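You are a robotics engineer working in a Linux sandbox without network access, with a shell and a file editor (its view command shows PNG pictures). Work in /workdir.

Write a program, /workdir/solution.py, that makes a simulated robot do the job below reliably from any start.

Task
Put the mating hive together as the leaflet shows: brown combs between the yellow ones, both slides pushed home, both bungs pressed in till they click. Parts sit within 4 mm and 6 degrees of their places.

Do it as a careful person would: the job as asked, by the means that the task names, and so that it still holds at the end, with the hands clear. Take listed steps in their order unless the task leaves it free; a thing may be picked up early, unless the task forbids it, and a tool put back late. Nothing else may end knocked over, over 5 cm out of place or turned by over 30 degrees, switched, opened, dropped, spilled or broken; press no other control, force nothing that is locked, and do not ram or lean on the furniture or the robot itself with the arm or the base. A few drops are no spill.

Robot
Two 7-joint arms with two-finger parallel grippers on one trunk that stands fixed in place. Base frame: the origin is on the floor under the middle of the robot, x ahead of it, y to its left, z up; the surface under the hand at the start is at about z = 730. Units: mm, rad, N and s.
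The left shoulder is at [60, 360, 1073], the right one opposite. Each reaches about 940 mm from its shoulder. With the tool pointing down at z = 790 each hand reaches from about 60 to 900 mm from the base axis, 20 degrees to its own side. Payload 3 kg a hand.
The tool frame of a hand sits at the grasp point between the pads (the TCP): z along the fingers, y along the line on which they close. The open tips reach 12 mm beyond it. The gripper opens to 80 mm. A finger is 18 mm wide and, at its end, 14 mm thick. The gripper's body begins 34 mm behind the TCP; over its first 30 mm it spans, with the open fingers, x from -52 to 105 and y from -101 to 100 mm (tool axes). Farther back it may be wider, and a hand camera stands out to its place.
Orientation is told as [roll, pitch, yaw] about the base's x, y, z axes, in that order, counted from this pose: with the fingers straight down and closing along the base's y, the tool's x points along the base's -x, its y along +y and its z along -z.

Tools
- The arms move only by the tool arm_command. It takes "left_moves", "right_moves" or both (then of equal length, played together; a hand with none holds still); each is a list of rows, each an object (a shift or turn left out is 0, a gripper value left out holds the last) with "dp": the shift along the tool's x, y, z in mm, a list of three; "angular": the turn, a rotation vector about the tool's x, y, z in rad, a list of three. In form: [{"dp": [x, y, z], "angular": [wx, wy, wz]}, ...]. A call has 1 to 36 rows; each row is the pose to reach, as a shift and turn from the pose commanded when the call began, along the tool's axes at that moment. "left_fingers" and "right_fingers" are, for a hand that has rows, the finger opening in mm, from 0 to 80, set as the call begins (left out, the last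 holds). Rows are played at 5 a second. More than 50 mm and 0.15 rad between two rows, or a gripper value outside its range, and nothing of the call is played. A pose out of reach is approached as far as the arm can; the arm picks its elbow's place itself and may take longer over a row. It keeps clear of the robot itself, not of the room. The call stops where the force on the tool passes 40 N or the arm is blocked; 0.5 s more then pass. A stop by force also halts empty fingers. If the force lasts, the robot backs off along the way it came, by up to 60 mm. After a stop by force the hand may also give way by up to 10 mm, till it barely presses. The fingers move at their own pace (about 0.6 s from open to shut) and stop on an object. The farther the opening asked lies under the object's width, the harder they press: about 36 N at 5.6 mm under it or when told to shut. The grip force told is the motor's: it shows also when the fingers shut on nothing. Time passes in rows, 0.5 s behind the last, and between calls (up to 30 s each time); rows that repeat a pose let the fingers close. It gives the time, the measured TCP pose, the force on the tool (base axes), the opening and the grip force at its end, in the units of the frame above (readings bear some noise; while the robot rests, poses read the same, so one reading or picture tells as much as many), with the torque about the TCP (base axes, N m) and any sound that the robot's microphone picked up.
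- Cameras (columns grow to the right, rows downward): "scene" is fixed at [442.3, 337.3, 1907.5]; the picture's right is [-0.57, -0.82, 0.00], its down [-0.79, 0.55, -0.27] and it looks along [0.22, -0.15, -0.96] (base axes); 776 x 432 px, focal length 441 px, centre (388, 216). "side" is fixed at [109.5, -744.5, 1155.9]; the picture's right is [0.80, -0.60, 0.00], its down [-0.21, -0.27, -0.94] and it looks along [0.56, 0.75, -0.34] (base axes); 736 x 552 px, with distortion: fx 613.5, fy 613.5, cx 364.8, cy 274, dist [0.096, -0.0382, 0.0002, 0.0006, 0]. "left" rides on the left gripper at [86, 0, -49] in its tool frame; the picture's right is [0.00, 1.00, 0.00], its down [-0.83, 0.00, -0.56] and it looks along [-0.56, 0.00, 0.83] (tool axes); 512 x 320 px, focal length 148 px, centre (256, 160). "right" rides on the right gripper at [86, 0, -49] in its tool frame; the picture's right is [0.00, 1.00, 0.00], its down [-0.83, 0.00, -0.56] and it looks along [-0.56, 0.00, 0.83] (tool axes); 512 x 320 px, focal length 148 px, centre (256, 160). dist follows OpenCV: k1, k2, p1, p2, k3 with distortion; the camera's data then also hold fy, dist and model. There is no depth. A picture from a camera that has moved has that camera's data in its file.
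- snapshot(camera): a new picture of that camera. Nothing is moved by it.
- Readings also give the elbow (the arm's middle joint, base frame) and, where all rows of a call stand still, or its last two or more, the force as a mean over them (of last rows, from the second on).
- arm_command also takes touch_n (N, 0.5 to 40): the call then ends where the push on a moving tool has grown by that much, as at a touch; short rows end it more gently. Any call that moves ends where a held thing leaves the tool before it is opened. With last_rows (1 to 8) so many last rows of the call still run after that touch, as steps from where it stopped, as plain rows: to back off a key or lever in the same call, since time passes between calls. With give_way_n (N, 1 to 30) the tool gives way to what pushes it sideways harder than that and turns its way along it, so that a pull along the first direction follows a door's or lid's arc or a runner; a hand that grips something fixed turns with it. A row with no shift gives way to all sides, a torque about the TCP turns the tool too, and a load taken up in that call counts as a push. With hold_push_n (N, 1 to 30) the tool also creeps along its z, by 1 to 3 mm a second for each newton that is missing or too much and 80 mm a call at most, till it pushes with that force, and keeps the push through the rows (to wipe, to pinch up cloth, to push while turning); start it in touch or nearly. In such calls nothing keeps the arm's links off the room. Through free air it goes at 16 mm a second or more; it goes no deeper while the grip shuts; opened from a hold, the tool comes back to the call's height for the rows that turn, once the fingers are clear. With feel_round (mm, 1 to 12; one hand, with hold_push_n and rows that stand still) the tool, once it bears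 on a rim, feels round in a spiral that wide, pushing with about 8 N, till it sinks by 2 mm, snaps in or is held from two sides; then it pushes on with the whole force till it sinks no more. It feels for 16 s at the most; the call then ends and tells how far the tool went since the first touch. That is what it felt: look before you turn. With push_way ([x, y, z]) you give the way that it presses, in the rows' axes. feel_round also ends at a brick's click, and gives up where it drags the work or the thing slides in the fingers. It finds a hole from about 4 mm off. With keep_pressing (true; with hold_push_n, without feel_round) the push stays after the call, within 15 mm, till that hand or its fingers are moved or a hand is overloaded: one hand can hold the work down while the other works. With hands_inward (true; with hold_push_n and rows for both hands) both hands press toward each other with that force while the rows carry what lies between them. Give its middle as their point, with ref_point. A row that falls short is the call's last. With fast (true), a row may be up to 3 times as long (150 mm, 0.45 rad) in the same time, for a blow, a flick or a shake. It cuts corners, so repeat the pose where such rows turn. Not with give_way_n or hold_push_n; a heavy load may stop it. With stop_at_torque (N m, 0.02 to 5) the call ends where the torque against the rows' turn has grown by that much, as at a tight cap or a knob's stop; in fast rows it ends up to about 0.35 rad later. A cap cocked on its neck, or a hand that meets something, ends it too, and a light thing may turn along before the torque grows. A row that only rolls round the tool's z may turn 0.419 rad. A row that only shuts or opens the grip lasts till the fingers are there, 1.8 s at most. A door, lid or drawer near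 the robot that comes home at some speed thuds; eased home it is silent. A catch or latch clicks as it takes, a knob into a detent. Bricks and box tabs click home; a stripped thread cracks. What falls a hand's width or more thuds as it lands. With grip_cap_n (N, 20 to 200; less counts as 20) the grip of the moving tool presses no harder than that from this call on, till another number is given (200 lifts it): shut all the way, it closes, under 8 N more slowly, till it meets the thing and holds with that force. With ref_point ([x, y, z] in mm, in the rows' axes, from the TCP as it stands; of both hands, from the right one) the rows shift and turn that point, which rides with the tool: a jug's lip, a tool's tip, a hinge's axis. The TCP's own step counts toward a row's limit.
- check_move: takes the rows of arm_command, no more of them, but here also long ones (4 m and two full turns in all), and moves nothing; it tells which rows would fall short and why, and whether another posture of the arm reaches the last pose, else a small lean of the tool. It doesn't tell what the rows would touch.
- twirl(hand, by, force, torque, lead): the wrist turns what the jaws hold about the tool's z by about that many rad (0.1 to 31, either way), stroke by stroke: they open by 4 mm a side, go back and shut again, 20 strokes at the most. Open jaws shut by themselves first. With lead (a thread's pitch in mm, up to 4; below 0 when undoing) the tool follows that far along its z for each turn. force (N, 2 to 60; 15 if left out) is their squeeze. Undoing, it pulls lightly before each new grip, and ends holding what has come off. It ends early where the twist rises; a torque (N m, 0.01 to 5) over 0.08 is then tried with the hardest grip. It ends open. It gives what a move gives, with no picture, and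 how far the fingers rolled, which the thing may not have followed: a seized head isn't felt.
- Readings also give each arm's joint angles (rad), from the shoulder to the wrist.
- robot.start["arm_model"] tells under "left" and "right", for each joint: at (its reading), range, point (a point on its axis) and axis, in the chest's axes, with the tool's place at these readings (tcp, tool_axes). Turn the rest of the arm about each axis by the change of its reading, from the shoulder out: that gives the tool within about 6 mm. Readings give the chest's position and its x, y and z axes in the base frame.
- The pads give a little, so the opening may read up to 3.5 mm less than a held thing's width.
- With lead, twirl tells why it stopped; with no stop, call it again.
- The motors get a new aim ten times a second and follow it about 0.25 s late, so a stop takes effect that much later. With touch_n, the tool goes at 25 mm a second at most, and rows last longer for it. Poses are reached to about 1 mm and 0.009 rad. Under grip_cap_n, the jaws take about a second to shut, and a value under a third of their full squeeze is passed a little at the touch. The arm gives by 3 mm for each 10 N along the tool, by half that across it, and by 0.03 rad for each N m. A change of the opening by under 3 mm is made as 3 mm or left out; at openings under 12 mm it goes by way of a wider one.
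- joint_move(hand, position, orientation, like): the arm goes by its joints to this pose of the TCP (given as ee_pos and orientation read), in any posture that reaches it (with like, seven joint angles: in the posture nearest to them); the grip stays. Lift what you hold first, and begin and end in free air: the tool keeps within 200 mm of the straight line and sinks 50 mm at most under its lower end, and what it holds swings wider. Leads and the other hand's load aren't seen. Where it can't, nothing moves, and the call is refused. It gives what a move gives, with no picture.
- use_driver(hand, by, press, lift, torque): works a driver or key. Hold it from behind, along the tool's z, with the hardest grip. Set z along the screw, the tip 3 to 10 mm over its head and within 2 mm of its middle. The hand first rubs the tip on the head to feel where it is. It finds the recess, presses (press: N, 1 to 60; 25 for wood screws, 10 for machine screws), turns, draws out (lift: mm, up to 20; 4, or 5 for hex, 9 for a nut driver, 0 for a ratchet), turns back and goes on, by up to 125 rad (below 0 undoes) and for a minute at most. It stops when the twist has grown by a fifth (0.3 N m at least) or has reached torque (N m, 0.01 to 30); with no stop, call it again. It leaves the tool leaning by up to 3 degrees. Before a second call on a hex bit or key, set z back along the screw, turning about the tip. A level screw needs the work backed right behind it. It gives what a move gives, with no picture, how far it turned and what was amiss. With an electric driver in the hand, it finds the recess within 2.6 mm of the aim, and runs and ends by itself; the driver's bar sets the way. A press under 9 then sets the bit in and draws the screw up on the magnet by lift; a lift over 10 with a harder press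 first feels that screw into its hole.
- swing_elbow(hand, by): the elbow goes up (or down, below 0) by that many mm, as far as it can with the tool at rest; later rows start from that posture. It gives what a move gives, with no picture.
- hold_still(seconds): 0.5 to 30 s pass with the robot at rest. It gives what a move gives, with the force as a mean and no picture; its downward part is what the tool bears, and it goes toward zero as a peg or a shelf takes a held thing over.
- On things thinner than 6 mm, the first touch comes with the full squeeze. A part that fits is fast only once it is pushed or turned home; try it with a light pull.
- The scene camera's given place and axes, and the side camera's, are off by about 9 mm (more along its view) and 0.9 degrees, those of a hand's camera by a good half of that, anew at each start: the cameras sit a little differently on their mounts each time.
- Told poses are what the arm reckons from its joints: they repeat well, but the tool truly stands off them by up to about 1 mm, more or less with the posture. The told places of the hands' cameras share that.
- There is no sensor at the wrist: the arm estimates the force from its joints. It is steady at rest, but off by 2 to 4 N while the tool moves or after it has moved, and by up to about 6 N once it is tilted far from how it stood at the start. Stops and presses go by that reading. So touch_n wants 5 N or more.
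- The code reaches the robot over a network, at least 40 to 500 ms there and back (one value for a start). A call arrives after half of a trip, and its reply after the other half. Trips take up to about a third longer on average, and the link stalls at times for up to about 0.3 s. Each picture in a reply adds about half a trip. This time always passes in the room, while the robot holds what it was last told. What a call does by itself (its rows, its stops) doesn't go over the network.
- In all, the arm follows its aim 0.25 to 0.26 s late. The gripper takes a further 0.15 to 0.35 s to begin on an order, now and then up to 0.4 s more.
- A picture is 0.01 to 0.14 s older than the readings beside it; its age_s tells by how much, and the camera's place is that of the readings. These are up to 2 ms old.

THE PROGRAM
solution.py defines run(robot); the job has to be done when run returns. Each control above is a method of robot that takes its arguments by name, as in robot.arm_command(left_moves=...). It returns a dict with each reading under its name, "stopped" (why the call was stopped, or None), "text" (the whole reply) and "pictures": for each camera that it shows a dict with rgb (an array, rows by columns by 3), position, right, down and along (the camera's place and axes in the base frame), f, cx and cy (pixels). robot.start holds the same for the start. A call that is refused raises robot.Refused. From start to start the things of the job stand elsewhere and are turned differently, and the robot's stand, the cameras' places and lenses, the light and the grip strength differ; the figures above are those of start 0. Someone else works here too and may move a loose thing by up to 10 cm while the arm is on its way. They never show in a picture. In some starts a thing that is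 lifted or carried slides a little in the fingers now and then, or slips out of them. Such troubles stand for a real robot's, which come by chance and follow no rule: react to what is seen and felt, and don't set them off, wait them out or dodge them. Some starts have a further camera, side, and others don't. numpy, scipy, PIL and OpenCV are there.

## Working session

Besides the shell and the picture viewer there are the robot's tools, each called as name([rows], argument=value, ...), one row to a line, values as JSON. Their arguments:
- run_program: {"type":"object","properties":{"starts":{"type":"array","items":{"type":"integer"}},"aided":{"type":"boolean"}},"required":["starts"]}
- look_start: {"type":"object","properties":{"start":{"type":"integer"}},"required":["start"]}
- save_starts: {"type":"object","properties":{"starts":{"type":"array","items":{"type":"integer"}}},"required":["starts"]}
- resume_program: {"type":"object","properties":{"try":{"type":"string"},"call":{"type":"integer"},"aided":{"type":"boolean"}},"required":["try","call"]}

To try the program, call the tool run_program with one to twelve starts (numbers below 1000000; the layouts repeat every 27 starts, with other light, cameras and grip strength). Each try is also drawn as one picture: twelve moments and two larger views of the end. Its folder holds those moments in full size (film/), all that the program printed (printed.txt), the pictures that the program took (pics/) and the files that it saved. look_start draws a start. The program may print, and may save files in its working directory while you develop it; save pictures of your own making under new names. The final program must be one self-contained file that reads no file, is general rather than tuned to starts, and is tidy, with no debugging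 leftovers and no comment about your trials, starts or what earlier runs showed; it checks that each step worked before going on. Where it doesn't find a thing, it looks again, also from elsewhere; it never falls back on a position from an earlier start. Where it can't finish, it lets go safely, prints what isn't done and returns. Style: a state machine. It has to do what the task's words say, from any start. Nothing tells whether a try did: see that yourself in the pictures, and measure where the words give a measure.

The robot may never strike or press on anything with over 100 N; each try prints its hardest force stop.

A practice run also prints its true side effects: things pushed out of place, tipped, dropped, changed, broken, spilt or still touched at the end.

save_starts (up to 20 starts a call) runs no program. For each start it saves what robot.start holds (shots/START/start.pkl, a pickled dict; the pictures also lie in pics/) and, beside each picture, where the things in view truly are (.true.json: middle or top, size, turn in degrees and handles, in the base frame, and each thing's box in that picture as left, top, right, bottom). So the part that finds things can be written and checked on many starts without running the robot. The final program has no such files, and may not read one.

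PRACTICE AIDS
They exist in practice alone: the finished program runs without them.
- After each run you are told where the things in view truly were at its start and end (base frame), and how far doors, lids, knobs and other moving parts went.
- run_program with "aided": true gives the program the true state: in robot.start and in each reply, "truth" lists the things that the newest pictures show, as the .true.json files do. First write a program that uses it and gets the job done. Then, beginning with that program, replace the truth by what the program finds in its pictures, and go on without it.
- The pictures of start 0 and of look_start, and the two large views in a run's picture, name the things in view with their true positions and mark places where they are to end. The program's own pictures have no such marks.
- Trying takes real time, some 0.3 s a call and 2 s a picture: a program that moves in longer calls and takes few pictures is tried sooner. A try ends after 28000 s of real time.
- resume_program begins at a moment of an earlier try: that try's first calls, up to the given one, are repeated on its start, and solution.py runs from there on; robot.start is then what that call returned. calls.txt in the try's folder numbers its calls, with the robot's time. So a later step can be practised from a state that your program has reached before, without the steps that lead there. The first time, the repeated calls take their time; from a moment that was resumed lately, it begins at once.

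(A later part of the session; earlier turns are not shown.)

```bash
cd /workdir && cat src/d_find.py src/e_arm.py
```

```text
# ------------------------------------------------------------------- finding

CELL = 4.0
MAP_X, MAP_Y = np.arange(440, 1240, CELL), np.arange(-800, 800, CELL)
TELLING = [COLOURS.index(name) for name in ("blue", "red", "green", "white", "wood", "brown")]
# The paints by which each kind is found, the main one first.
LOOKS = {"body": ("blue",), "roof": ("red", "blue", "wood"), "gate": ("red",), "grid": ("green",), "floor": ("white", "wood"),
         "feeder": ("white",), "leaflet": ("white",), "crown": ("wood",), "foundation": ("wood", "yellow"),
         "comb": ("brown", "wax"), "bung": ("cork",)}
HALF_TURN = turn("z", 180)
GATE_RESTS = (90.0, -69.0)


def resting(kind, attitude, height=0.0):
    """The pose of a part in that attitude, its middle over the origin and its lowest corner at that height."""
    shape = SHAPES[kind]
    pose = attitude @ shift(*-shape.middle)
    return shift(z=height - apply(pose, shape.corners)[:, 2].min()) @ pose


def about(point, rotation):
    return shift(*point) @ rotation @ shift(*-np.asarray(point, float))


def loose(thing):
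    """The prior for a thing that may have shifted on what it stands on."""
    if thing.rests:
        return stiffness(thing.pose, (10, 10, 0.05), (0.03, 0.03, 5))
    if thing.host:
        return stiffness(thing.pose, (2, 2, 1), 1.5)
    return stiffness(thing.pose, (8, 8, 4), 8)


def paint_match(thing, views, things):
    """The share of a thing's visible faces that show their paint, each paint counting alike."""
    shape, tally = thing.shape, np.zeros((len(COLOURS), 2))
    for view in views:
        pose, eye = view.place(thing), view.pose[:3, 3]
        points, normals = apply(pose, shape.skin), shape.skin_normals @ pose[:3, :3].T
        pixels, inside = view.project(points)
        inside &= (normals * unit(eye - points)).sum(1) > 0.25
        inside &= np.isin(shape.skin_colours, TELLING) & (
            (shape.skin_colours != COLOURS.index("wood")) | (normals[:, 2] > 0.5))
        index = np.flatnonzero(inside)
        index = index[view.cast(things, pixels[index])[0] > np.linalg.norm(points[index] - eye, axis=1) - 1]
        for colour in np.unique(shape.skin_colours[index]):
            mine = pixels[index[shape.skin_colours[index] == colour]]
            tally[colour] += read(view.paints[colour], mine[None]).sum(), len(mine)
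    weight = np.minimum(tally[:, 1], 10)
    return float((weight @ (tally[:, 0] / np.maximum(tally[:, 1], 1)) + 0.5) / (weight.sum() + 1))


def credit(thing):
    """How well the pictures bear a fitted thing out."""
    return (thing.match + thing.weakest) * thing.paint ** 0.5 * thing.seen ** 0.15 * (1 + 0.1 * thing.rests) if thing else 0


def nearest_views(views, thing, count):
    """The views that show the thing from nearest."""
    def remoteness(view):
        middle = apply(view.place(thing), thing.shape.middle)
        return np.linalg.norm(view.pose[:3, 3] - middle) / view.f + 10 * (not view.project(middle)[1])

    return sorted(views, key=remoteness)[:count]


class Finder:
    """Searches the bench for things, leaving out what the things already known account for."""

    def __init__(self, views, known=()):
        self.views, self.known, self.layers = views, [], {}
        self.open = [view.masks[0].copy() for view in views]
        for thing in known:
            self.account_for(thing)

    def account_for(self, thing):
        self.known.append(thing)
        self.layers = {}
        for view, mask in zip(self.views, self.open):
            for corners in thing.shape.solids:
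                points = apply(view.place(thing), corners)
                if apply(inverse(view.pose), points)[:, 2].min() > 5:
                    outline = cv2.convexHull(np.clip(view.project(points)[0], -9999, 9999).round().astype(np.int32))
                    cv2.fillConvexPoly(mask, outline, 0)
                    cv2.polylines(mask, [outline], True, 0, 3)

    def _sample(self, channel, height, cell=CELL, fill=1):
        """One channel of every view on a level plane, with gaps up to fill px closed, and how much each view counts."""
        axes = [np.arange(axis[0], axis[-1] + CELL, cell) for axis in (MAP_X, MAP_Y)]
        grid = np.stack(np.meshgrid(*axes, [TABLE + height], indexing="ij"), -1)[:, :, 0]
        for view, mask in zip(self.views, self.open):
            pixels, inside = view.project(grid)
            way = view.pose[:3, 3] - grid
            steepness = way[..., 2] ** 2 / np.einsum("ijk,ijk->ij", way, way)
            image = cv2.morphologyEx(view.paints[channel], cv2.MORPH_CLOSE, np.ones((fill, fill)))
            yield read(image, pixels), read(mask, pixels) * inside * steepness ** 2

    def _layer(self, colour, height, fill):
        step = 8 if fill == 1 else 16
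        key = colour, step * round(height / step), CELL, fill
        if key not in self.layers:
            samples = list(self._sample(*key))
            layer = sum(value * weight for value, weight in samples) / (sum(weight for _, weight in samples) + 0.02)
            self.layers[key] = np.pad(layer.astype(np.float32), 70)
        return self.layers[key]

    @staticmethod
    def _template(shape, rest, colour):
        """Points that should show the paint (weight over zero), and points round them that shouldn't."""
        def topmost(points):
            ways = unit(points - [0, 0, 1e4])
            reach, face = shape.cast(apply(inverse(rest), [0, 0, 1e4]), ways @ rest[:3, :3])
            return 1e4 + reach * ways[:, 2], np.where(np.isfinite(reach), shape.colours[shape.owner[face]], -1)

        points = apply(rest, shape.skin)
        on_top = (shape.skin_normals @ rest[2, :3] > 0.3) & (topmost(points)[0] < points[:, 2] + 1)
        groups = [(points[on_top & (shape.skin_colours == colour)], 1.0)]
        if COLOURS[colour] != "wood":
            groups.append((points[shape.skin_colours == colour], 1.0))
        template = []
        for inner, weight in groups:
            outer = np.vstack([inner + step for step in ((11, 0, 0), (-11, 0, 0), (0, 11, 0), (0, -11, 0))])
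            outer = outer[(topmost(outer)[1] != colour) | (topmost(outer)[0] < outer[:, 2] - 50)]
            for group, sign in ((inner, 1), (outer, -0.8)):
                group = group[np.random.default_rng(0).permutation(len(group))[:60]]
                template += [(*point, sign / len(group) / len(groups)) for point in group]
        return np.array(template)

    def guesses(self, kind, rest, near=None, count=2):
        """The poses, with their scores, at which the thing's main paint shows best."""
        colour = COLOURS.index(LOOKS[kind][0])
        template = self._template(SHAPES[kind], rest, colour)
        layers = [self._layer(colour, z, 21 if kind == "leaflet" else 1) for z in template[:, 2]]
        radius = np.hypot(template[:, 0], template[:, 1]).max()
        yaws = np.linspace(-180, 180, 4 * int(np.clip(radius / 6, 6, 24)), endpoint=False)
        scores = np.zeros((len(yaws), len(MAP_X), len(MAP_Y)), np.float32)
        for score, yaw in zip(scores, yaws):
            cells = np.round(apply(turn("z", yaw), template[:, :3])[:, :2] / CELL).astype(int) + 70
            for (i, j), layer, weight in zip(cells, layers, template[:, 3].astype(np.float32)):
                score += weight * layer[i:i + len(MAP_X), j:j + len(MAP_Y)]
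        if near is not None:
            scores[:, np.hypot(MAP_X[:, None] - near[0], MAP_Y - near[1]) > near[2]] = -1
        found = []
        for _ in range(count):
            k, i, j = np.unravel_index(scores.argmax(), scores.shape)
            found.append((float(scores[k, i, j]), on_table(MAP_X[i], MAP_Y[j], yaws[k]) @ rest))
            scores[abs(wrap(yaws - yaws[k])) < 40, max(i - 6, 0):i + 7, max(j - 6, 0):j + 7] = -1
        return found

    def discs(self, height, count=6):
        """Where a bung's head at that height shows best: a disc that is brighter than its rim all round."""
        total, weights = 0, 0
        ways = [(np.cos(a), np.sin(a)) for a in np.arange(12) * np.pi / 6]
        corks = self._sample(COLOURS.index("cork"), height, 2.0)
        for (bright, weight), (cork, _) in zip(self._sample(len(PAINTS), height, 2.0), corks):
            bright = cv2.GaussianBlur(bright, (0, 0), 0.8)
            rim = sum(np.tanh((np.roll(bright, (round(6.5 * c), round(6.5 * s)), (0, 1))
                               - np.roll(bright, (round(10.5 * c), round(10.5 * s)), (0, 1))) / 0.08) for c, s in ways)
            weight = cv2.erode(weight, np.ones((17, 17)))
            total, weights = total + weight * rim / 12 * np.minimum(3 * cv2.blur(cork, (9, 9)), 1), weights + weight
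        score = total / (weights + 0.3)
        found = []
        for _ in range(count):
            i, j = np.unravel_index(score.argmax(), score.shape)
            found.append((float(score[i, j]), on_table(MAP_X[0] + 2 * i, MAP_Y[0] + 2 * j, 0)))
            score[max(i - 12, 0):i + 13, max(j - 12, 0):j + 13] = -1
        return found

    def best(self, candidates, spans=(6, 3)):
        """The candidate that holds best once it is fitted, or None if none holds."""
        for thing in candidates:
            views = nearest_views(self.views, thing, 5)
            fit({thing: loose(thing)}, views, self.known + [thing], spans)
            thing.paint = paint_match(thing, views, self.known + [thing])
        return max((thing for thing in candidates if thing.match > 0.3 and thing.paint + thing.weakest > 0.65),
                   default=None, key=credit)

    def candidates(self, kind, attitude=np.eye(4), height=0.0, near=None, count=2):
        """Things of that kind and attitude, at the places where their paint shows best."""
        guesses = self.guesses(kind, resting(kind, attitude, height), near, count)
        return [Thing(kind, pose, rests=height == 0) for score, pose in guesses if score > max(0.6 * guesses[0][0], 0.08)]

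    def find(self, kind, near=None):
        """One thing of that kind that isn't known yet, or None."""
        if kind == "bung":
            spots = [pose for score, pose in self.discs(22.7) if score > 0.5]
            return self.best([Thing(kind, pose, rests=True) for pose in spots
                              if near is None or np.hypot(*(pose[:2, 3] - near[:2])) < near[2]][:3], spans=(3, 2))
        if kind in ("rack", "block"):
            guest, slots = ("foundation", RACK_SLOTS) if kind == "rack" else ("grid", BLOCK_SLOTS)
            guests = self.candidates(guest, height=slots[0][2, 3], near=near, count=2)
            return self.best([Thing(kind, guest.pose @ inverse(slot), rests=True) for guest in guests for slot in slots],
                             spans=(8, 5, 3))
        if kind == "gate":
            found = [thing for angle in GATE_RESTS for thing in self.candidates(kind, turn("y", angle), near=near)]
            found += [thing for angle in (-45, 45) for thing in self.candidates(kind, turn("y", angle), 0.5, near, 1)]
            found = [Thing(kind, about(thing.middle, turn("z", angle)) @ thing.pose, thing.rests)
                     for thing in found for angle in (0, 90, 180, 270)]
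            return self.best(found + self.slotted(kind), spans=(5, 3, 2))
        if kind == "grid":
            return self.best(self.slotted(kind))
        found = self.candidates(kind, near=near, count=3 if kind in ("leaflet", "feeder") else 2)
        if kind == "body":
            found += [Thing(kind, thing.pose @ HALF_TURN, rests=True) for thing in found]
        return self.best(found, spans=(12, 6, 3) if kind == "leaflet" else (6, 4, 2))

    def slotted(self, kind):
        """Candidates for a thin part that stands in the slotted block."""
        return [Thing(kind, block.pose @ slot @ flip, host=block) for block in self.known if block.kind == "block"
                for slot in BLOCK_SLOTS for flip in (np.eye(4), HALF_TURN)[:1 + (kind == "gate")]]

    def frames(self, rack):
        """The five frames in the rack: the two palest are the yellow ones."""
        frames = [Thing("foundation", rack.pose @ slot, host=rack) for slot in RACK_SLOTS]
        frames.sort(key=lambda one: paint_match(one, nearest_views(self.views, one, 4), self.known + [one]))
        return [Thing("comb", one.pose, host=rack) for one in frames[:3]] + frames[3:]


def identify(views):
    """All the things that these views of the whole bench show; they also calibrate the hand cameras."""
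    large = ("roof", "body", "floor", "crown")
    for kinds in (large, large + ("rack", "block", "grid", "gate", "leaflet", "feeder", "bung", "bung")):
        finder = Finder(views)
        for kind in kinds:
            thing = finder.find(kind)
            if thing:
                for found in (finder.frames(thing) if kind == "rack" else []) + [thing]:
                    finder.account_for(found)
        standing = [thing for thing in finder.known if thing.kind in large + ("feeder", "rack", "block")]
        fit({thing: loose(thing) for thing in standing}, views, finder.known, (6, 4, 2) if kinds is large else (3, 2), HANDS)
    return finder.known

# ---------------------------------------------------------------- the arms

SIDE = {"left": 1, "right": -1}
OTHER = {"left": "right", "right": "left"}
UPPER_ARM, FOREARM, WRIST_OFFSET, HAND_LENGTH = 326.6, 392.8, 88.0, 207.0
FULL_STRETCH = 713.0
TWIST_RANGE = (-195.0, 105.0)


class Trouble(Exception):
    """A step didn't go as planned."""


def tool_pose(x, y, z, yaw=0.0, tilt=0.0):
    """Fingers down, turned by yaw, and tilted away from the hand camera's side."""
    return shift(x, y, z) @ turn("z", yaw) @ turn("y", -tilt) @ TOOL_DOWN


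class Posture:
    """How an arm with its elbow up reaches a tool pose."""

    def __init__(self, hand, tool):
        self.hand, self.tool = hand, tool
        self.shoulder = np.array([60.0, 360.0 * SIDE[hand], 1073.0])
        z = tool[:3, 2]
        flange = tool[:3, 3] - HAND_LENGTH * z
        forearm = (flange - self.shoulder) * [1, 1, 0]
        for _ in range(5):
            link = forearm - (forearm @ z) * z
            self.link = link / (np.sqrt(link @ link) + 1e-9)
            self.wrist = flange - WRIST_OFFSET * self.link
            line = self.wrist - self.shoulder
            self.stretch, level = np.sqrt(line @ line), np.hypot(line[0], line[1])
            cosine = (FOREARM ** 2 + self.stretch ** 2 - UPPER_ARM ** 2) / (2 * FOREARM * self.stretch)
            slope = np.arctan2(line[2], level) - np.arccos(min(cosine, 1))
            outward = line * [1, 1, 0] / level
            forearm = outward * np.cos(slope - 0.212) + UP * np.sin(slope - 0.212)
        self.elbow = self.wrist - FOREARM * (outward * np.cos(slope) + UP * np.sin(slope))
        self.bend = np.degrees(np.arccos(np.clip(forearm @ z, -1, 1)))
        lift = outward * -np.sin(slope - 0.212) + UP * np.cos(slope - 0.212)
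        self.roll = np.degrees(np.arccos(np.clip(-unit(z - (z @ forearm) * forearm) @ lift, -1, 1)))
        turned = np.degrees(np.arctan2(-self.link @ tool[:3, 1], -self.link @ tool[:3, 0])) * SIDE[hand]
        self.twist = (turned + 225) % 360 - 225

    @property
    def feasible(self):
        return (330 < self.stretch < FULL_STRETCH and 8 < self.bend < 160 and self.roll < 95
                and TWIST_RANGE[0] < self.twist < TWIST_RANGE[1])

    @property
    def strain(self):
        """Zero for an easy posture, about one next to a limit."""
        excess = [(self.stretch - 680) / 30, (35 - self.bend) / 25, (self.roll - 45) / 40,
                  (self.twist - 80) / 30, (-170 - self.twist) / 30]
        return float((np.maximum(excess, 0) ** 2).sum())

    def balls(self):
        """Centres and radii of balls that cover the wrist and the forearm."""
        flange = self.wrist + WRIST_OFFSET * self.link
        centres = [flange + self.tool[:3, 2] * k for k in (-30, 30, 85)] + list(np.linspace(self.wrist, self.elbow, 6))
        return np.array(centres), np.array([58, 58, 56, 85, 80, 72, 72, 72, 80])

    def twisted(self, twist):
        return self.tool @ turn("z", (self.twist - twist) * SIDE[self.hand])


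def within_reach(hand, tool):
    """The pose, drawn in toward the shoulder if it is too far out."""
    for _ in range(2):
        posture = Posture(hand, tool)
        excess = max(posture.stretch - FULL_STRETCH + 2, 0)
        tool = shift(*(unit((posture.shoulder - posture.wrist) * [1, 1, 0]) * excess)) @ tool
    return tool


def sweep(hand, start, end, step=20.0):
    """Poses from start to end on a straight line, turning the way round that the wrist allows."""
    twists = Posture(hand, start).twist, Posture(hand, end).twist
    axis = np.cross(start[:3, 2], end[:3, 2])
    tip = unit(axis) * np.arctan2(np.linalg.norm(axis), start[:3, 2] @ end[:3, 2])
    count = int(max(apart(start, end)[0] / step, abs(twists[1] - twists[0]) * 4 / step,
                    np.degrees(np.linalg.norm(tip)) * 4 / step)) + 1
    poses = []
    for share in np.arange(1, count) / count:
        tool = twist(np.r_[0, 0, 0, tip * share]) @ start
        tool[:3, 3] = start[:3, 3] + (end[:3, 3] - start[:3, 3]) * share
        poses.append(Posture(hand, within_reach(hand, tool)).twisted(twists[0] + (twists[1] - twists[0]) * share))
    return poses + [end]


def paced(start, poses, pace, spin):
    """Rows along a path of poses: at most pace mm and spin degrees each, eased at both ends."""
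    path = [start] + list(poses)
    marks = np.cumsum([0] + [max(d / pace, a / spin, 1e-6) for d, a in map(apart, path, path[1:])])
    count = int(np.ceil(marks[-1] + min(marks[-1], 2.0)))
    speeds = np.minimum(np.minimum(np.arange(1, count + 1), np.arange(count, 0, -1)) / 3, 1)
    rows = []
    for mark in np.cumsum(speeds) / speeds.sum() * marks[-1]:
        k = min(max(np.searchsorted(marks, mark), 1), len(marks) - 1)
        rows.append(between(path[k - 1], path[k], (mark - marks[k - 1]) / (marks[k] - marks[k - 1])))
    return rows


class Arms:
    """The robot's controls in terms of poses in the base frame."""

    def __init__(self, robot):
        self.robot, self.reply = robot, robot.start
        self.mounts = {camera: np.eye(4) for camera in HANDS + ("scene",)}
        self.aims = {hand: self.tool(hand) for hand in HANDS}
        self.clicks = 0

    def tool(self, hand):
        axes = Rotation.from_euler("xyz", self.reply[hand + "_orientation"]).as_matrix()
        return frame(self.reply[hand + "_ee_pos"], axes) @ TOOL_DOWN

    def opening(self, hand):
        return self.reply[hand + "_opening"]

    def wound_up(self, hand):
        """Whether the shoulder's joints have crept far round against each other."""
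        return max(abs(self.reply[hand + "_joint angles"][k]) for k in (0, 2)) > 1.3

    def unwind(self, hand):
        swing, nod, swivel, *rest = self.reply[hand + "_joint angles"]
        like = [np.radians(wrap(np.degrees(swing + swivel))), nod * np.cos(swivel), 0.0, *rest]
        try:
            self.reply = self.robot.joint_move(hand=hand, position=list(self.reply[hand + "_ee_pos"]), like=like,
                                               orientation=list(self.reply[hand + "_orientation"]))
        except self.robot.Refused:
            return
        self.aims[hand] = self.tool(hand)

    def play(self, hand, rows, fingers=None, **options):
        """Plays rows of poses; gives the reason if the arm stopped on the way."""
        for first in range(0, len(rows), 36):
            batch = rows[first:first + 36]
            steps = [untwist(inverse(self.aims[hand]) @ row) for row in batch]
            order = {hand + "_moves": [{"dp": s[:3].tolist(), "angular": s[3:].tolist()} for s in steps]}
            if fingers is not None:
                order[hand + "_fingers"] = float(fingers)
            self.reply = self.robot.arm_command(**order, **options)
            self.clicks += any(line.startswith("heard") and ("snap" in line or "click" in line)
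                               for line in self.reply["text"].splitlines())
            miss = max(apart(self.tool(hand), batch[-1]))
            stopped = self.reply["stopped"] or ("out of reach" if "out of reach" in self.reply["text"] and miss > 6 else None)
            # Rows count from the commanded pose, round which the joints' friction scatters the measured one.
            self.aims[hand] = between(batch[-1], self.tool(hand), 1.0 if stopped or miss > 3 else 0.3)
            if stopped:
                return stopped
        return None

    def move(self, hand, *poses, pace=35.0, spin=6.0, **options):
        rows = paced(self.aims[hand], poses, pace, spin)
        return self.play(hand, rows + rows[-1:], **options)

    def travel(self, hand, *poses, **options):
        """A move through what should be free air."""
        stopped = self.move(hand, *poses, **options)
        if stopped:
            raise Trouble(f"the {hand} arm stopped: {stopped}")

    def fingers(self, hand, opening):
        """Sets the fingers, once more if a stop halted them; gives the opening reached."""
        for _ in range(3):
            if not self.play(hand, [self.aims[hand]] * 4, fingers=opening):
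                break
        return self.opening(hand)

    def snapshot(self, camera):
        picture = self.robot.snapshot(camera=camera)["pictures"][camera]
        return View(camera, picture, self.mounts, {hand: self.tool(hand) for hand in HANDS},
                    {hand: self.opening(hand) for hand in HANDS})
```

```bash
cd /workdir && sed -n 1,290p src/f_plan.py
```

```text
# ------------------------------------------------------------------ planning

@dataclass(eq=False)
class Grip:
    """The tool's pose in a thing's frame, the thing's width there, and how wide the fingers come to it."""
    pose: np.ndarray
    width: float
    opening: float
    cost: float


Transfer = namedtuple("Transfer", "thing hand grip place track", defaults=[None])
Pull = namedtuple("Pull", "thing hand press way")
Push = namedtuple("Push", "thing hand poke")
FLIPS = (np.eye(4), HALF_TURN)
HOVER = 70.0
BENCH_EDGE = 545.0
TOPPLING_LEAN = 14.0
SLOT_WAYS = {"rack": ((108, 0), [(9, 2)]), "block": ((30, 0), [(20, 14)])}


class Place:
    """Where a thing is to go: a pose on a host (or on the bench), and the way in as shifts from it.

    A plain number stands for a shift outward.  The catches are the stretches on which the thing could snag."""

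    def __init__(self, host, pose, way=(10, 0), catches=(), outward=UP, leaning=False):
        self.host, self.pose, self.catches, self.leaning = host, pose, catches, leaning
        self.outward = np.array(outward, float)
        self.way = [self.outward * offset if np.isscalar(offset) else np.array(offset, float) for offset in way]

    def at(self, offset=(0, 0, 0)):
        return (self.host.pose if self.host else np.eye(4)) @ shift(*offset) @ self.pose

    def miss(self, pose):
        """How far out of this place a thing at that pose is, and how far to the side of the way in."""
        offset = (self.host.pose[:3, :3].T if self.host else np.eye(3)) @ (pose - self.at())[:3, 3]
        return offset @ self.outward, offset - offset @ self.outward * self.outward


def present_place(thing):
    """The place in which a thing stands, for putting it back."""
    if not thing.host:
        return Place(None, thing.pose)
    return Place(thing.host, inverse(thing.host.pose) @ thing.pose, *SLOT_WAYS[thing.host.kind])


def pinch(x, y, tip, yaw, tilt):
    """The tool pose that has the fingers' lowest corner at that height."""
    angle = np.radians(tilt)
    return tool_pose(x, y, tip + 12.6 * np.cos(angle) + 9.5 * abs(np.sin(angle)), yaw, tilt)


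def poking(point, way, tool):
    """The pose, turned like tool, at which shut fingertips that come that way touch the point."""
    edge = apply(tool, [9.5 * np.clip(10 * tool[:3, 0] @ way, -1, 1), 0, 12])
    return shift(*(point - edge)) @ tool


def fan(x, y, tip, yaw, width, opening, tilts=(0, 10, 20, 30), cost=0.0):
    """Grips from above, with the hand tilted either way."""
    return [Grip(pinch(x, y, tip, yaw + side, way * tilt), width, opening, cost + 0.5 * (tilt / 30) ** 2)
            for tilt in tilts for way in (1, -1)[:1 + (tilt > 0)] for side in (0, 180)]


def slanted(x, z, lean, width, opening, cost=0.0, turned=np.eye(4)):
    """The two grips that close along y, with the hand leaning by that angle."""
    return [Grip(turned @ tool_pose(x, 0, z, 0, lean) @ flip, width, opening, cost) for flip in FLIPS]


def round_rim(half, height, width, opening, inset=8):
    """Grips on the two faces of a plate, all round its rim."""
    grips = []
    for y, z in set(itertools.product((-1, 0, 1), repeat=2)) - {(0, 0)}:
        depth, spread = (inset, 60) if y and z else (inset - 4, 30)
        anchor = shift(0, y * (half - depth), height / 2 + z * (height / 2 - depth)) @ turn("x", np.degrees(np.arctan2(-y, z)))
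        for lean in range(-spread, spread + 1, 15):
            grips += slanted(0, 0, lean, width, opening, abs(lean) / 100, anchor @ turn("z", 90))
    return grips


def by_lugs():
    """Grips on a lug of a frame that lies flat."""
    return [grip for end in (-1, 1) for face in (-1, 1) for lean, out, up in ((20, 64.5, 7.6), (30, 65.5, 8.2), (40, 66.2, 8.3))
            for grip in slanted(0, 0, end * face * lean, 10, 26, lean / 60,
                                shift(face * up, end * out, 87) @ turn("y", 90 * face) @ turn("z", -90))]


GRIPS = {
    "body": [grip for y in (-62, 62) for x in (-88, -45, 0, 36, 90) for grip in fan(x, y, 88, 0, 14, 36, (0, 15), abs(x) / 200)],
    "floor": [Grip(tool_pose(0, -24.5, 17, 90, tilt), 22.6, 45, (tilt - 22) / 20) for tilt in (22, 27)]
    + fan(0, -20.5, 4, 90, 22.6, 45, (0,), 1.0),
    "gate": [grip for lean in (5, 15, 25, 35, 45, 55, 70, 90, 110)
             for grip in slanted(-18.5, 70 if lean < 30 else 67, lean, 15.2, 34, 0.5 * ((lean - 25) / 30) ** 2)]
    + [replace(grip, pose=turn("y", -90) @ grip.pose) for grip in fan(65.5, 0, 3.5, 90, 17, 34, (0, 12, 24, 34), 2)],
    "grid": fan(0, 0, 82, 90, 3.8, 24),
    "feeder": fan(0, 0, 78, 0, 8, 30, (0, 8, 16, 24)),
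    "comb": fan(0, 0, 77, 90, 16, 28, (0, 10, 20, 28, 35)) + fan(0, 0, 83, 90, 16, 22.5, cost=1.0),
    "foundation": fan(0, 0, 85.5, 90, 16, 28, (0, 10, 20, 28, 35)) + fan(0, 0, 85.5, 90, 16, 22.5, cost=1.0),
    "crown": fan(0, 0, 8.5, 0, 14.6, 40) + fan(0, 0, 8.5, 90, 54, 78, cost=0.2),
    "bung": [grip for yaw in range(0, 180, 30) for grip in fan(0, 0, 10.5, yaw, 33.6, 56, (0, 15, 28))],
    "roof": fan(0, 0, 70, 0, 17.6, 42, (0, 10, 20, 30)),
}
# For a part that has fallen over: further grips, and the attitudes in which it can rest halfway to upright.
RESCUES = {
    "gate": ([grip for x, z, opening in ((0, 58, 76), (0, 64, 68), (5, 28, 70)) for lean in range(-132, 130, 12)
              for grip in slanted(x, z, lean, 59.6, opening, (76 - opening) / 20)]
             + [replace(grip, cost=grip.cost + 1) for grip in round_rim(29.8, 74, 4, 26)], [turn("y", GATE_RESTS[1])]),
    "grid": (round_rim(54, 104, 3.8, 26, 10), [turn("x", 90), turn("x", -90)]),
    "feeder": (round_rim(51, 98.4, 46.2, 68, 12) + [grip for way in (-1, 1) for lean in (36, 42, 50)
                                                    for grip in slanted(way * 3, 92, way * lean, 8, 28)],
               [turn("x", 90), turn("x", -90)]),
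    "bung": ([grip for yaw in range(0, 360, 30) for lean in (38, 48, 60, 75, 122, 135, 145)
              for grip in slanted(0, 0, lean, 33.6, 56, 0, shift(z=16 if lean < 90 else 7) @ turn("z", yaw)
                                  @ turn("y", -lean) @ shift(z=3) @ turn("y", lean))], [turn("y", 90)]),
    **dict.fromkeys(FRAMES, (round_rim(50, 92, 15.4, 32) + by_lugs(), [turn("x", 82.4), turn("x", -82.4)])),
}
# Where shut fingertips can push a part home, in the axes of its host and from its origin, and at what cost.
POKES = {"floor": [(poking(np.array([x, y, z]), np.array([0, 1, 0]), tool_pose(0, 0, 0, 90 + yaw, tilt) @ flip),
                    abs(x) / 50 + abs(yaw) / 40 + abs(tilt - 28) / 30)
                   for x, y, z in ((0, -30.7, 11), (-50, -7.3, 9), (50, -7.3, 9))
                   for yaw in (0, -20, 20) for tilt in (16, 28, 36) for flip in FLIPS],
         "bung": [(poking(22.4 * UP, -UP, tool_pose(0, 0, 0, yaw, tilt)), abs(tilt) / 40)
                  for yaw in range(0, 360, 30) for tilt in (0, -15, 15, -28, 28)]}


def gap(one, pose, other, other_pose, limit):
    """The distance between two shapes, or the limit if they are farther apart."""
    relative = inverse(other_pose) @ pose
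    if np.linalg.norm(apply(relative, one.middle) - other.middle) > one.radius + other.radius + limit:
        return limit
    least = limit
    for source, target, T in ((one, other, relative), (other, one, inverse(relative))):
        points = apply(T, source.shell)
        points = points[((points > target.low - limit - 4) & (points < target.high + limit + 4)).all(1)]
        if not len(points):
            break
        least = min(least, target.distance(points).min())
    return least


def shape_clear(shape, pose, things, margin):
    return all(gap(shape, pose, thing.shape, thing.pose, margin) >= margin for thing in things)


def hand_clear(hand, tool, opening, things, margin=0.5):
    """Whether the fingers keep that margin from the bench and the things, and the rest of the arm a wider one."""
    for shape, pose in hand_bodies(tool, opening):
        room = margin if shape is FINGER else margin + 2.5
        if apply(pose, shape.corners)[:, 2].min() < TABLE + room or not shape_clear(shape, pose, things, room):
            return False
    centres, radii = Posture(hand, tool).balls()
    return all((thing.shape.distance(apply(inverse(thing.pose), centres)) > radii + margin).all()
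               for thing in things if apply(thing.pose, thing.shape.corners)[:, 2].max() > (centres[:, 2] - radii).min())


def effort(hand, *tools):
    """The worst strain in these poses; infinite if the arm can't take one of them."""
    if any(tool[2, 2] > -0.3 or (HAND_CORNERS @ tool[2, :3]).min() + tool[2, 3] < TABLE for tool in tools):
        return np.inf
    worst = 0.0
    for tool in tools:
        posture = Posture(hand, tool)
        if not posture.feasible:
            return np.inf
        worst = max(worst, posture.strain)
    return worst


def winding(hand, start, end):
    """By how many degrees the wrist turns between two poses."""
    return abs(Posture(hand, end).twist - Posture(hand, start).twist)


def above(tool, height):
    """The pose from which a hand comes down to this one; a tilted hand goes the last bit along its fingers."""
    steep = tool[2, 2] > -0.75 or abs(tool[2, 1]) > 0.15
    return shift(z=height) @ tool @ shift(z=-20 if steep else -7 * (tool[2, 2] > -0.97))


def shaft_clear(hand, tool, opening, things):
    """Whether a hand can come down to this pose."""
    shaft = [tool] + [above(tool, z) for z in (2, 10, 20, 40, HOVER, 110)]
    return all(hand_clear(hand, pose, opening, things) for pose in shaft)


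def letting_go(thing, grip, place):
    """The opening at which a hand lets go."""
    return grip.width + 4 if thing.kind in FRAMES and place.host else grip.opening


def family(thing, things):
    """A thing with all that it carries."""
    return [thing] + [member for guest in things if guest.host is thing for member in family(guest, things)]


def without(things, *unwanted):
    return [thing for thing in things if thing not in unwanted]


class Planner:
    """Finds ways to move one thing, with all that it carries, among the others."""

    def __init__(self, thing, things, fallen=False):
        upright = turn("y", GATE_RESTS[0] if thing.kind == "gate" else 0)
        self.thing, (self.grips, self.attitudes) = thing, RESCUES[thing.kind] if fallen else (GRIPS[thing.kind], [upright])
        self.members = family(thing, things)
        self.others = without(things, *self.members)

    def copies(self, pose):
        """The thing and its guests as they would stand with the thing at that pose."""
        moved, copies = pose @ inverse(self.thing.pose), {}
        for member in self.members:
            copies[member] = Thing(member.kind, moved @ member.pose, host=copies.get(member.host))
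        return list(copies.values())

    def options(self, poses, among=None):
        """The hands and grips whose arm can hold the thing in all these poses, easiest first."""
        if among is None:
            among = [(1.5 * self.thing.failed_grips.count((hand, grip)), hand, grip) for hand in HANDS for grip in self.grips]
        rated = [(max(cost, grip.cost + effort(hand, *(pose @ grip.pose for pose in poses))), hand, grip)
                 for cost, hand, grip in among]
        return sorted((option for option in rated if option[0] < np.inf), key=lambda option: option[0])

    def takes(self, pose, among=None):
        return self.options([pose, shift(z=HOVER) @ pose], among)

    def puts(self, place, among=None):
        return self.options([place.at(offset) for offset in place.way], among)

    def can_take(self, hand, grip, pose):
        return shaft_clear(hand, pose @ grip.pose, grip.opening, self.others + self.copies(pose))

    def can_put(self, hand, grip, place):
        end = place.at(place.way[-1])
        falling = [Thing("gate", leaned(end, lean)) for lean in (30, 45, 60)] if place.leaning else []
        if self.thing.kind == "gate" and place.host and place.host.kind == "body" and (grip.pose @ CAMERA)[0, 3] > 0:
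            return False  # The wall would hide the gate from the hand's camera.
        return (shaft_clear(hand, end @ grip.pose, letting_go(self.thing, grip, place), self.others + self.copies(end) + falling)
                and all(hand_clear(hand, place.at(offset) @ grip.pose, grip.width, self.others) for offset in place.way))

    def way_free(self, place):
        """Whether the thing itself has room on its way in."""
        hive = place.host and (place.host.host or place.host)
        strangers = without(self.others, *family(hive, self.others)) if hive else self.others
        return all(shape_clear(member.shape, member.pose, strangers, 3 if place.host else 14)
                   for offset in place.way for member in self.copies(place.at(offset)))

    def beginnings(self):
        """The hands and grips that can take the thing from where it is."""
        return (option for option in self.takes(self.thing.pose) if self.can_take(*option[1:], self.thing.pose))

    def endings(self, places):
        """The hands and grips that can put the thing in one of these places."""
        found = set()
        for place in filter(self.way_free, places):
            for cost, hand, grip in self.puts(place):
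                if (hand, grip) not in found and self.can_put(hand, grip, place):
                    found.add((hand, grip))
                    yield cost, hand, grip

    def direct(self, places, pose=None):
        """The easiest transfer with one grip to any of these places, or None."""
        pose = self.thing.pose if pose is None else pose
        takes, can_take = self.takes(pose), lru_cache(None)(partial(self.can_take, pose=pose))
        options = [(cost + winding(hand, pose @ grip.pose, place.at() @ grip.pose) / 300, hand, grip, place)
                   for place in places if self.way_free(place) for cost, hand, grip in self.puts(place, takes)]
        for _, hand, grip, place in sorted(options, key=lambda option: option[0]):
            if can_take(hand, grip) and self.can_put(hand, grip, place):
                return Transfer(self.thing, hand, grip, place)
        return None

    def spots(self):
        """Groups of places in which the thing could be set down, the handiest first."""
        rests = [resting(self.thing.kind, attitude) for attitude in self.attitudes]
        if self.thing.kind == "grid":
            return ([Place(block, slot @ flip @ rest, *SLOT_WAYS["block"]) for rest in rests for flip in FLIPS]
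                    for block in self.others if block.kind == "block" for slot in BLOCK_SLOTS)
        spots = sorted(itertools.product(range(590, 760, 30), range(-320, 321, 40)),
                       key=lambda spot: np.hypot(3 * (spot[0] - 600), spot[1]))
        return ([Place(None, on_table(x, y, yaw) @ rest) for rest in rests for yaw in range(0, 360, 30)] for x, y in spots[:60])

    def rests(self, places):
        """Free places from which one grip takes the thing to one of these."""
        endings = list(self.endings(places[:12]))
        for group in self.spots() if endings else ():
            rated = []
            for place in group:
```

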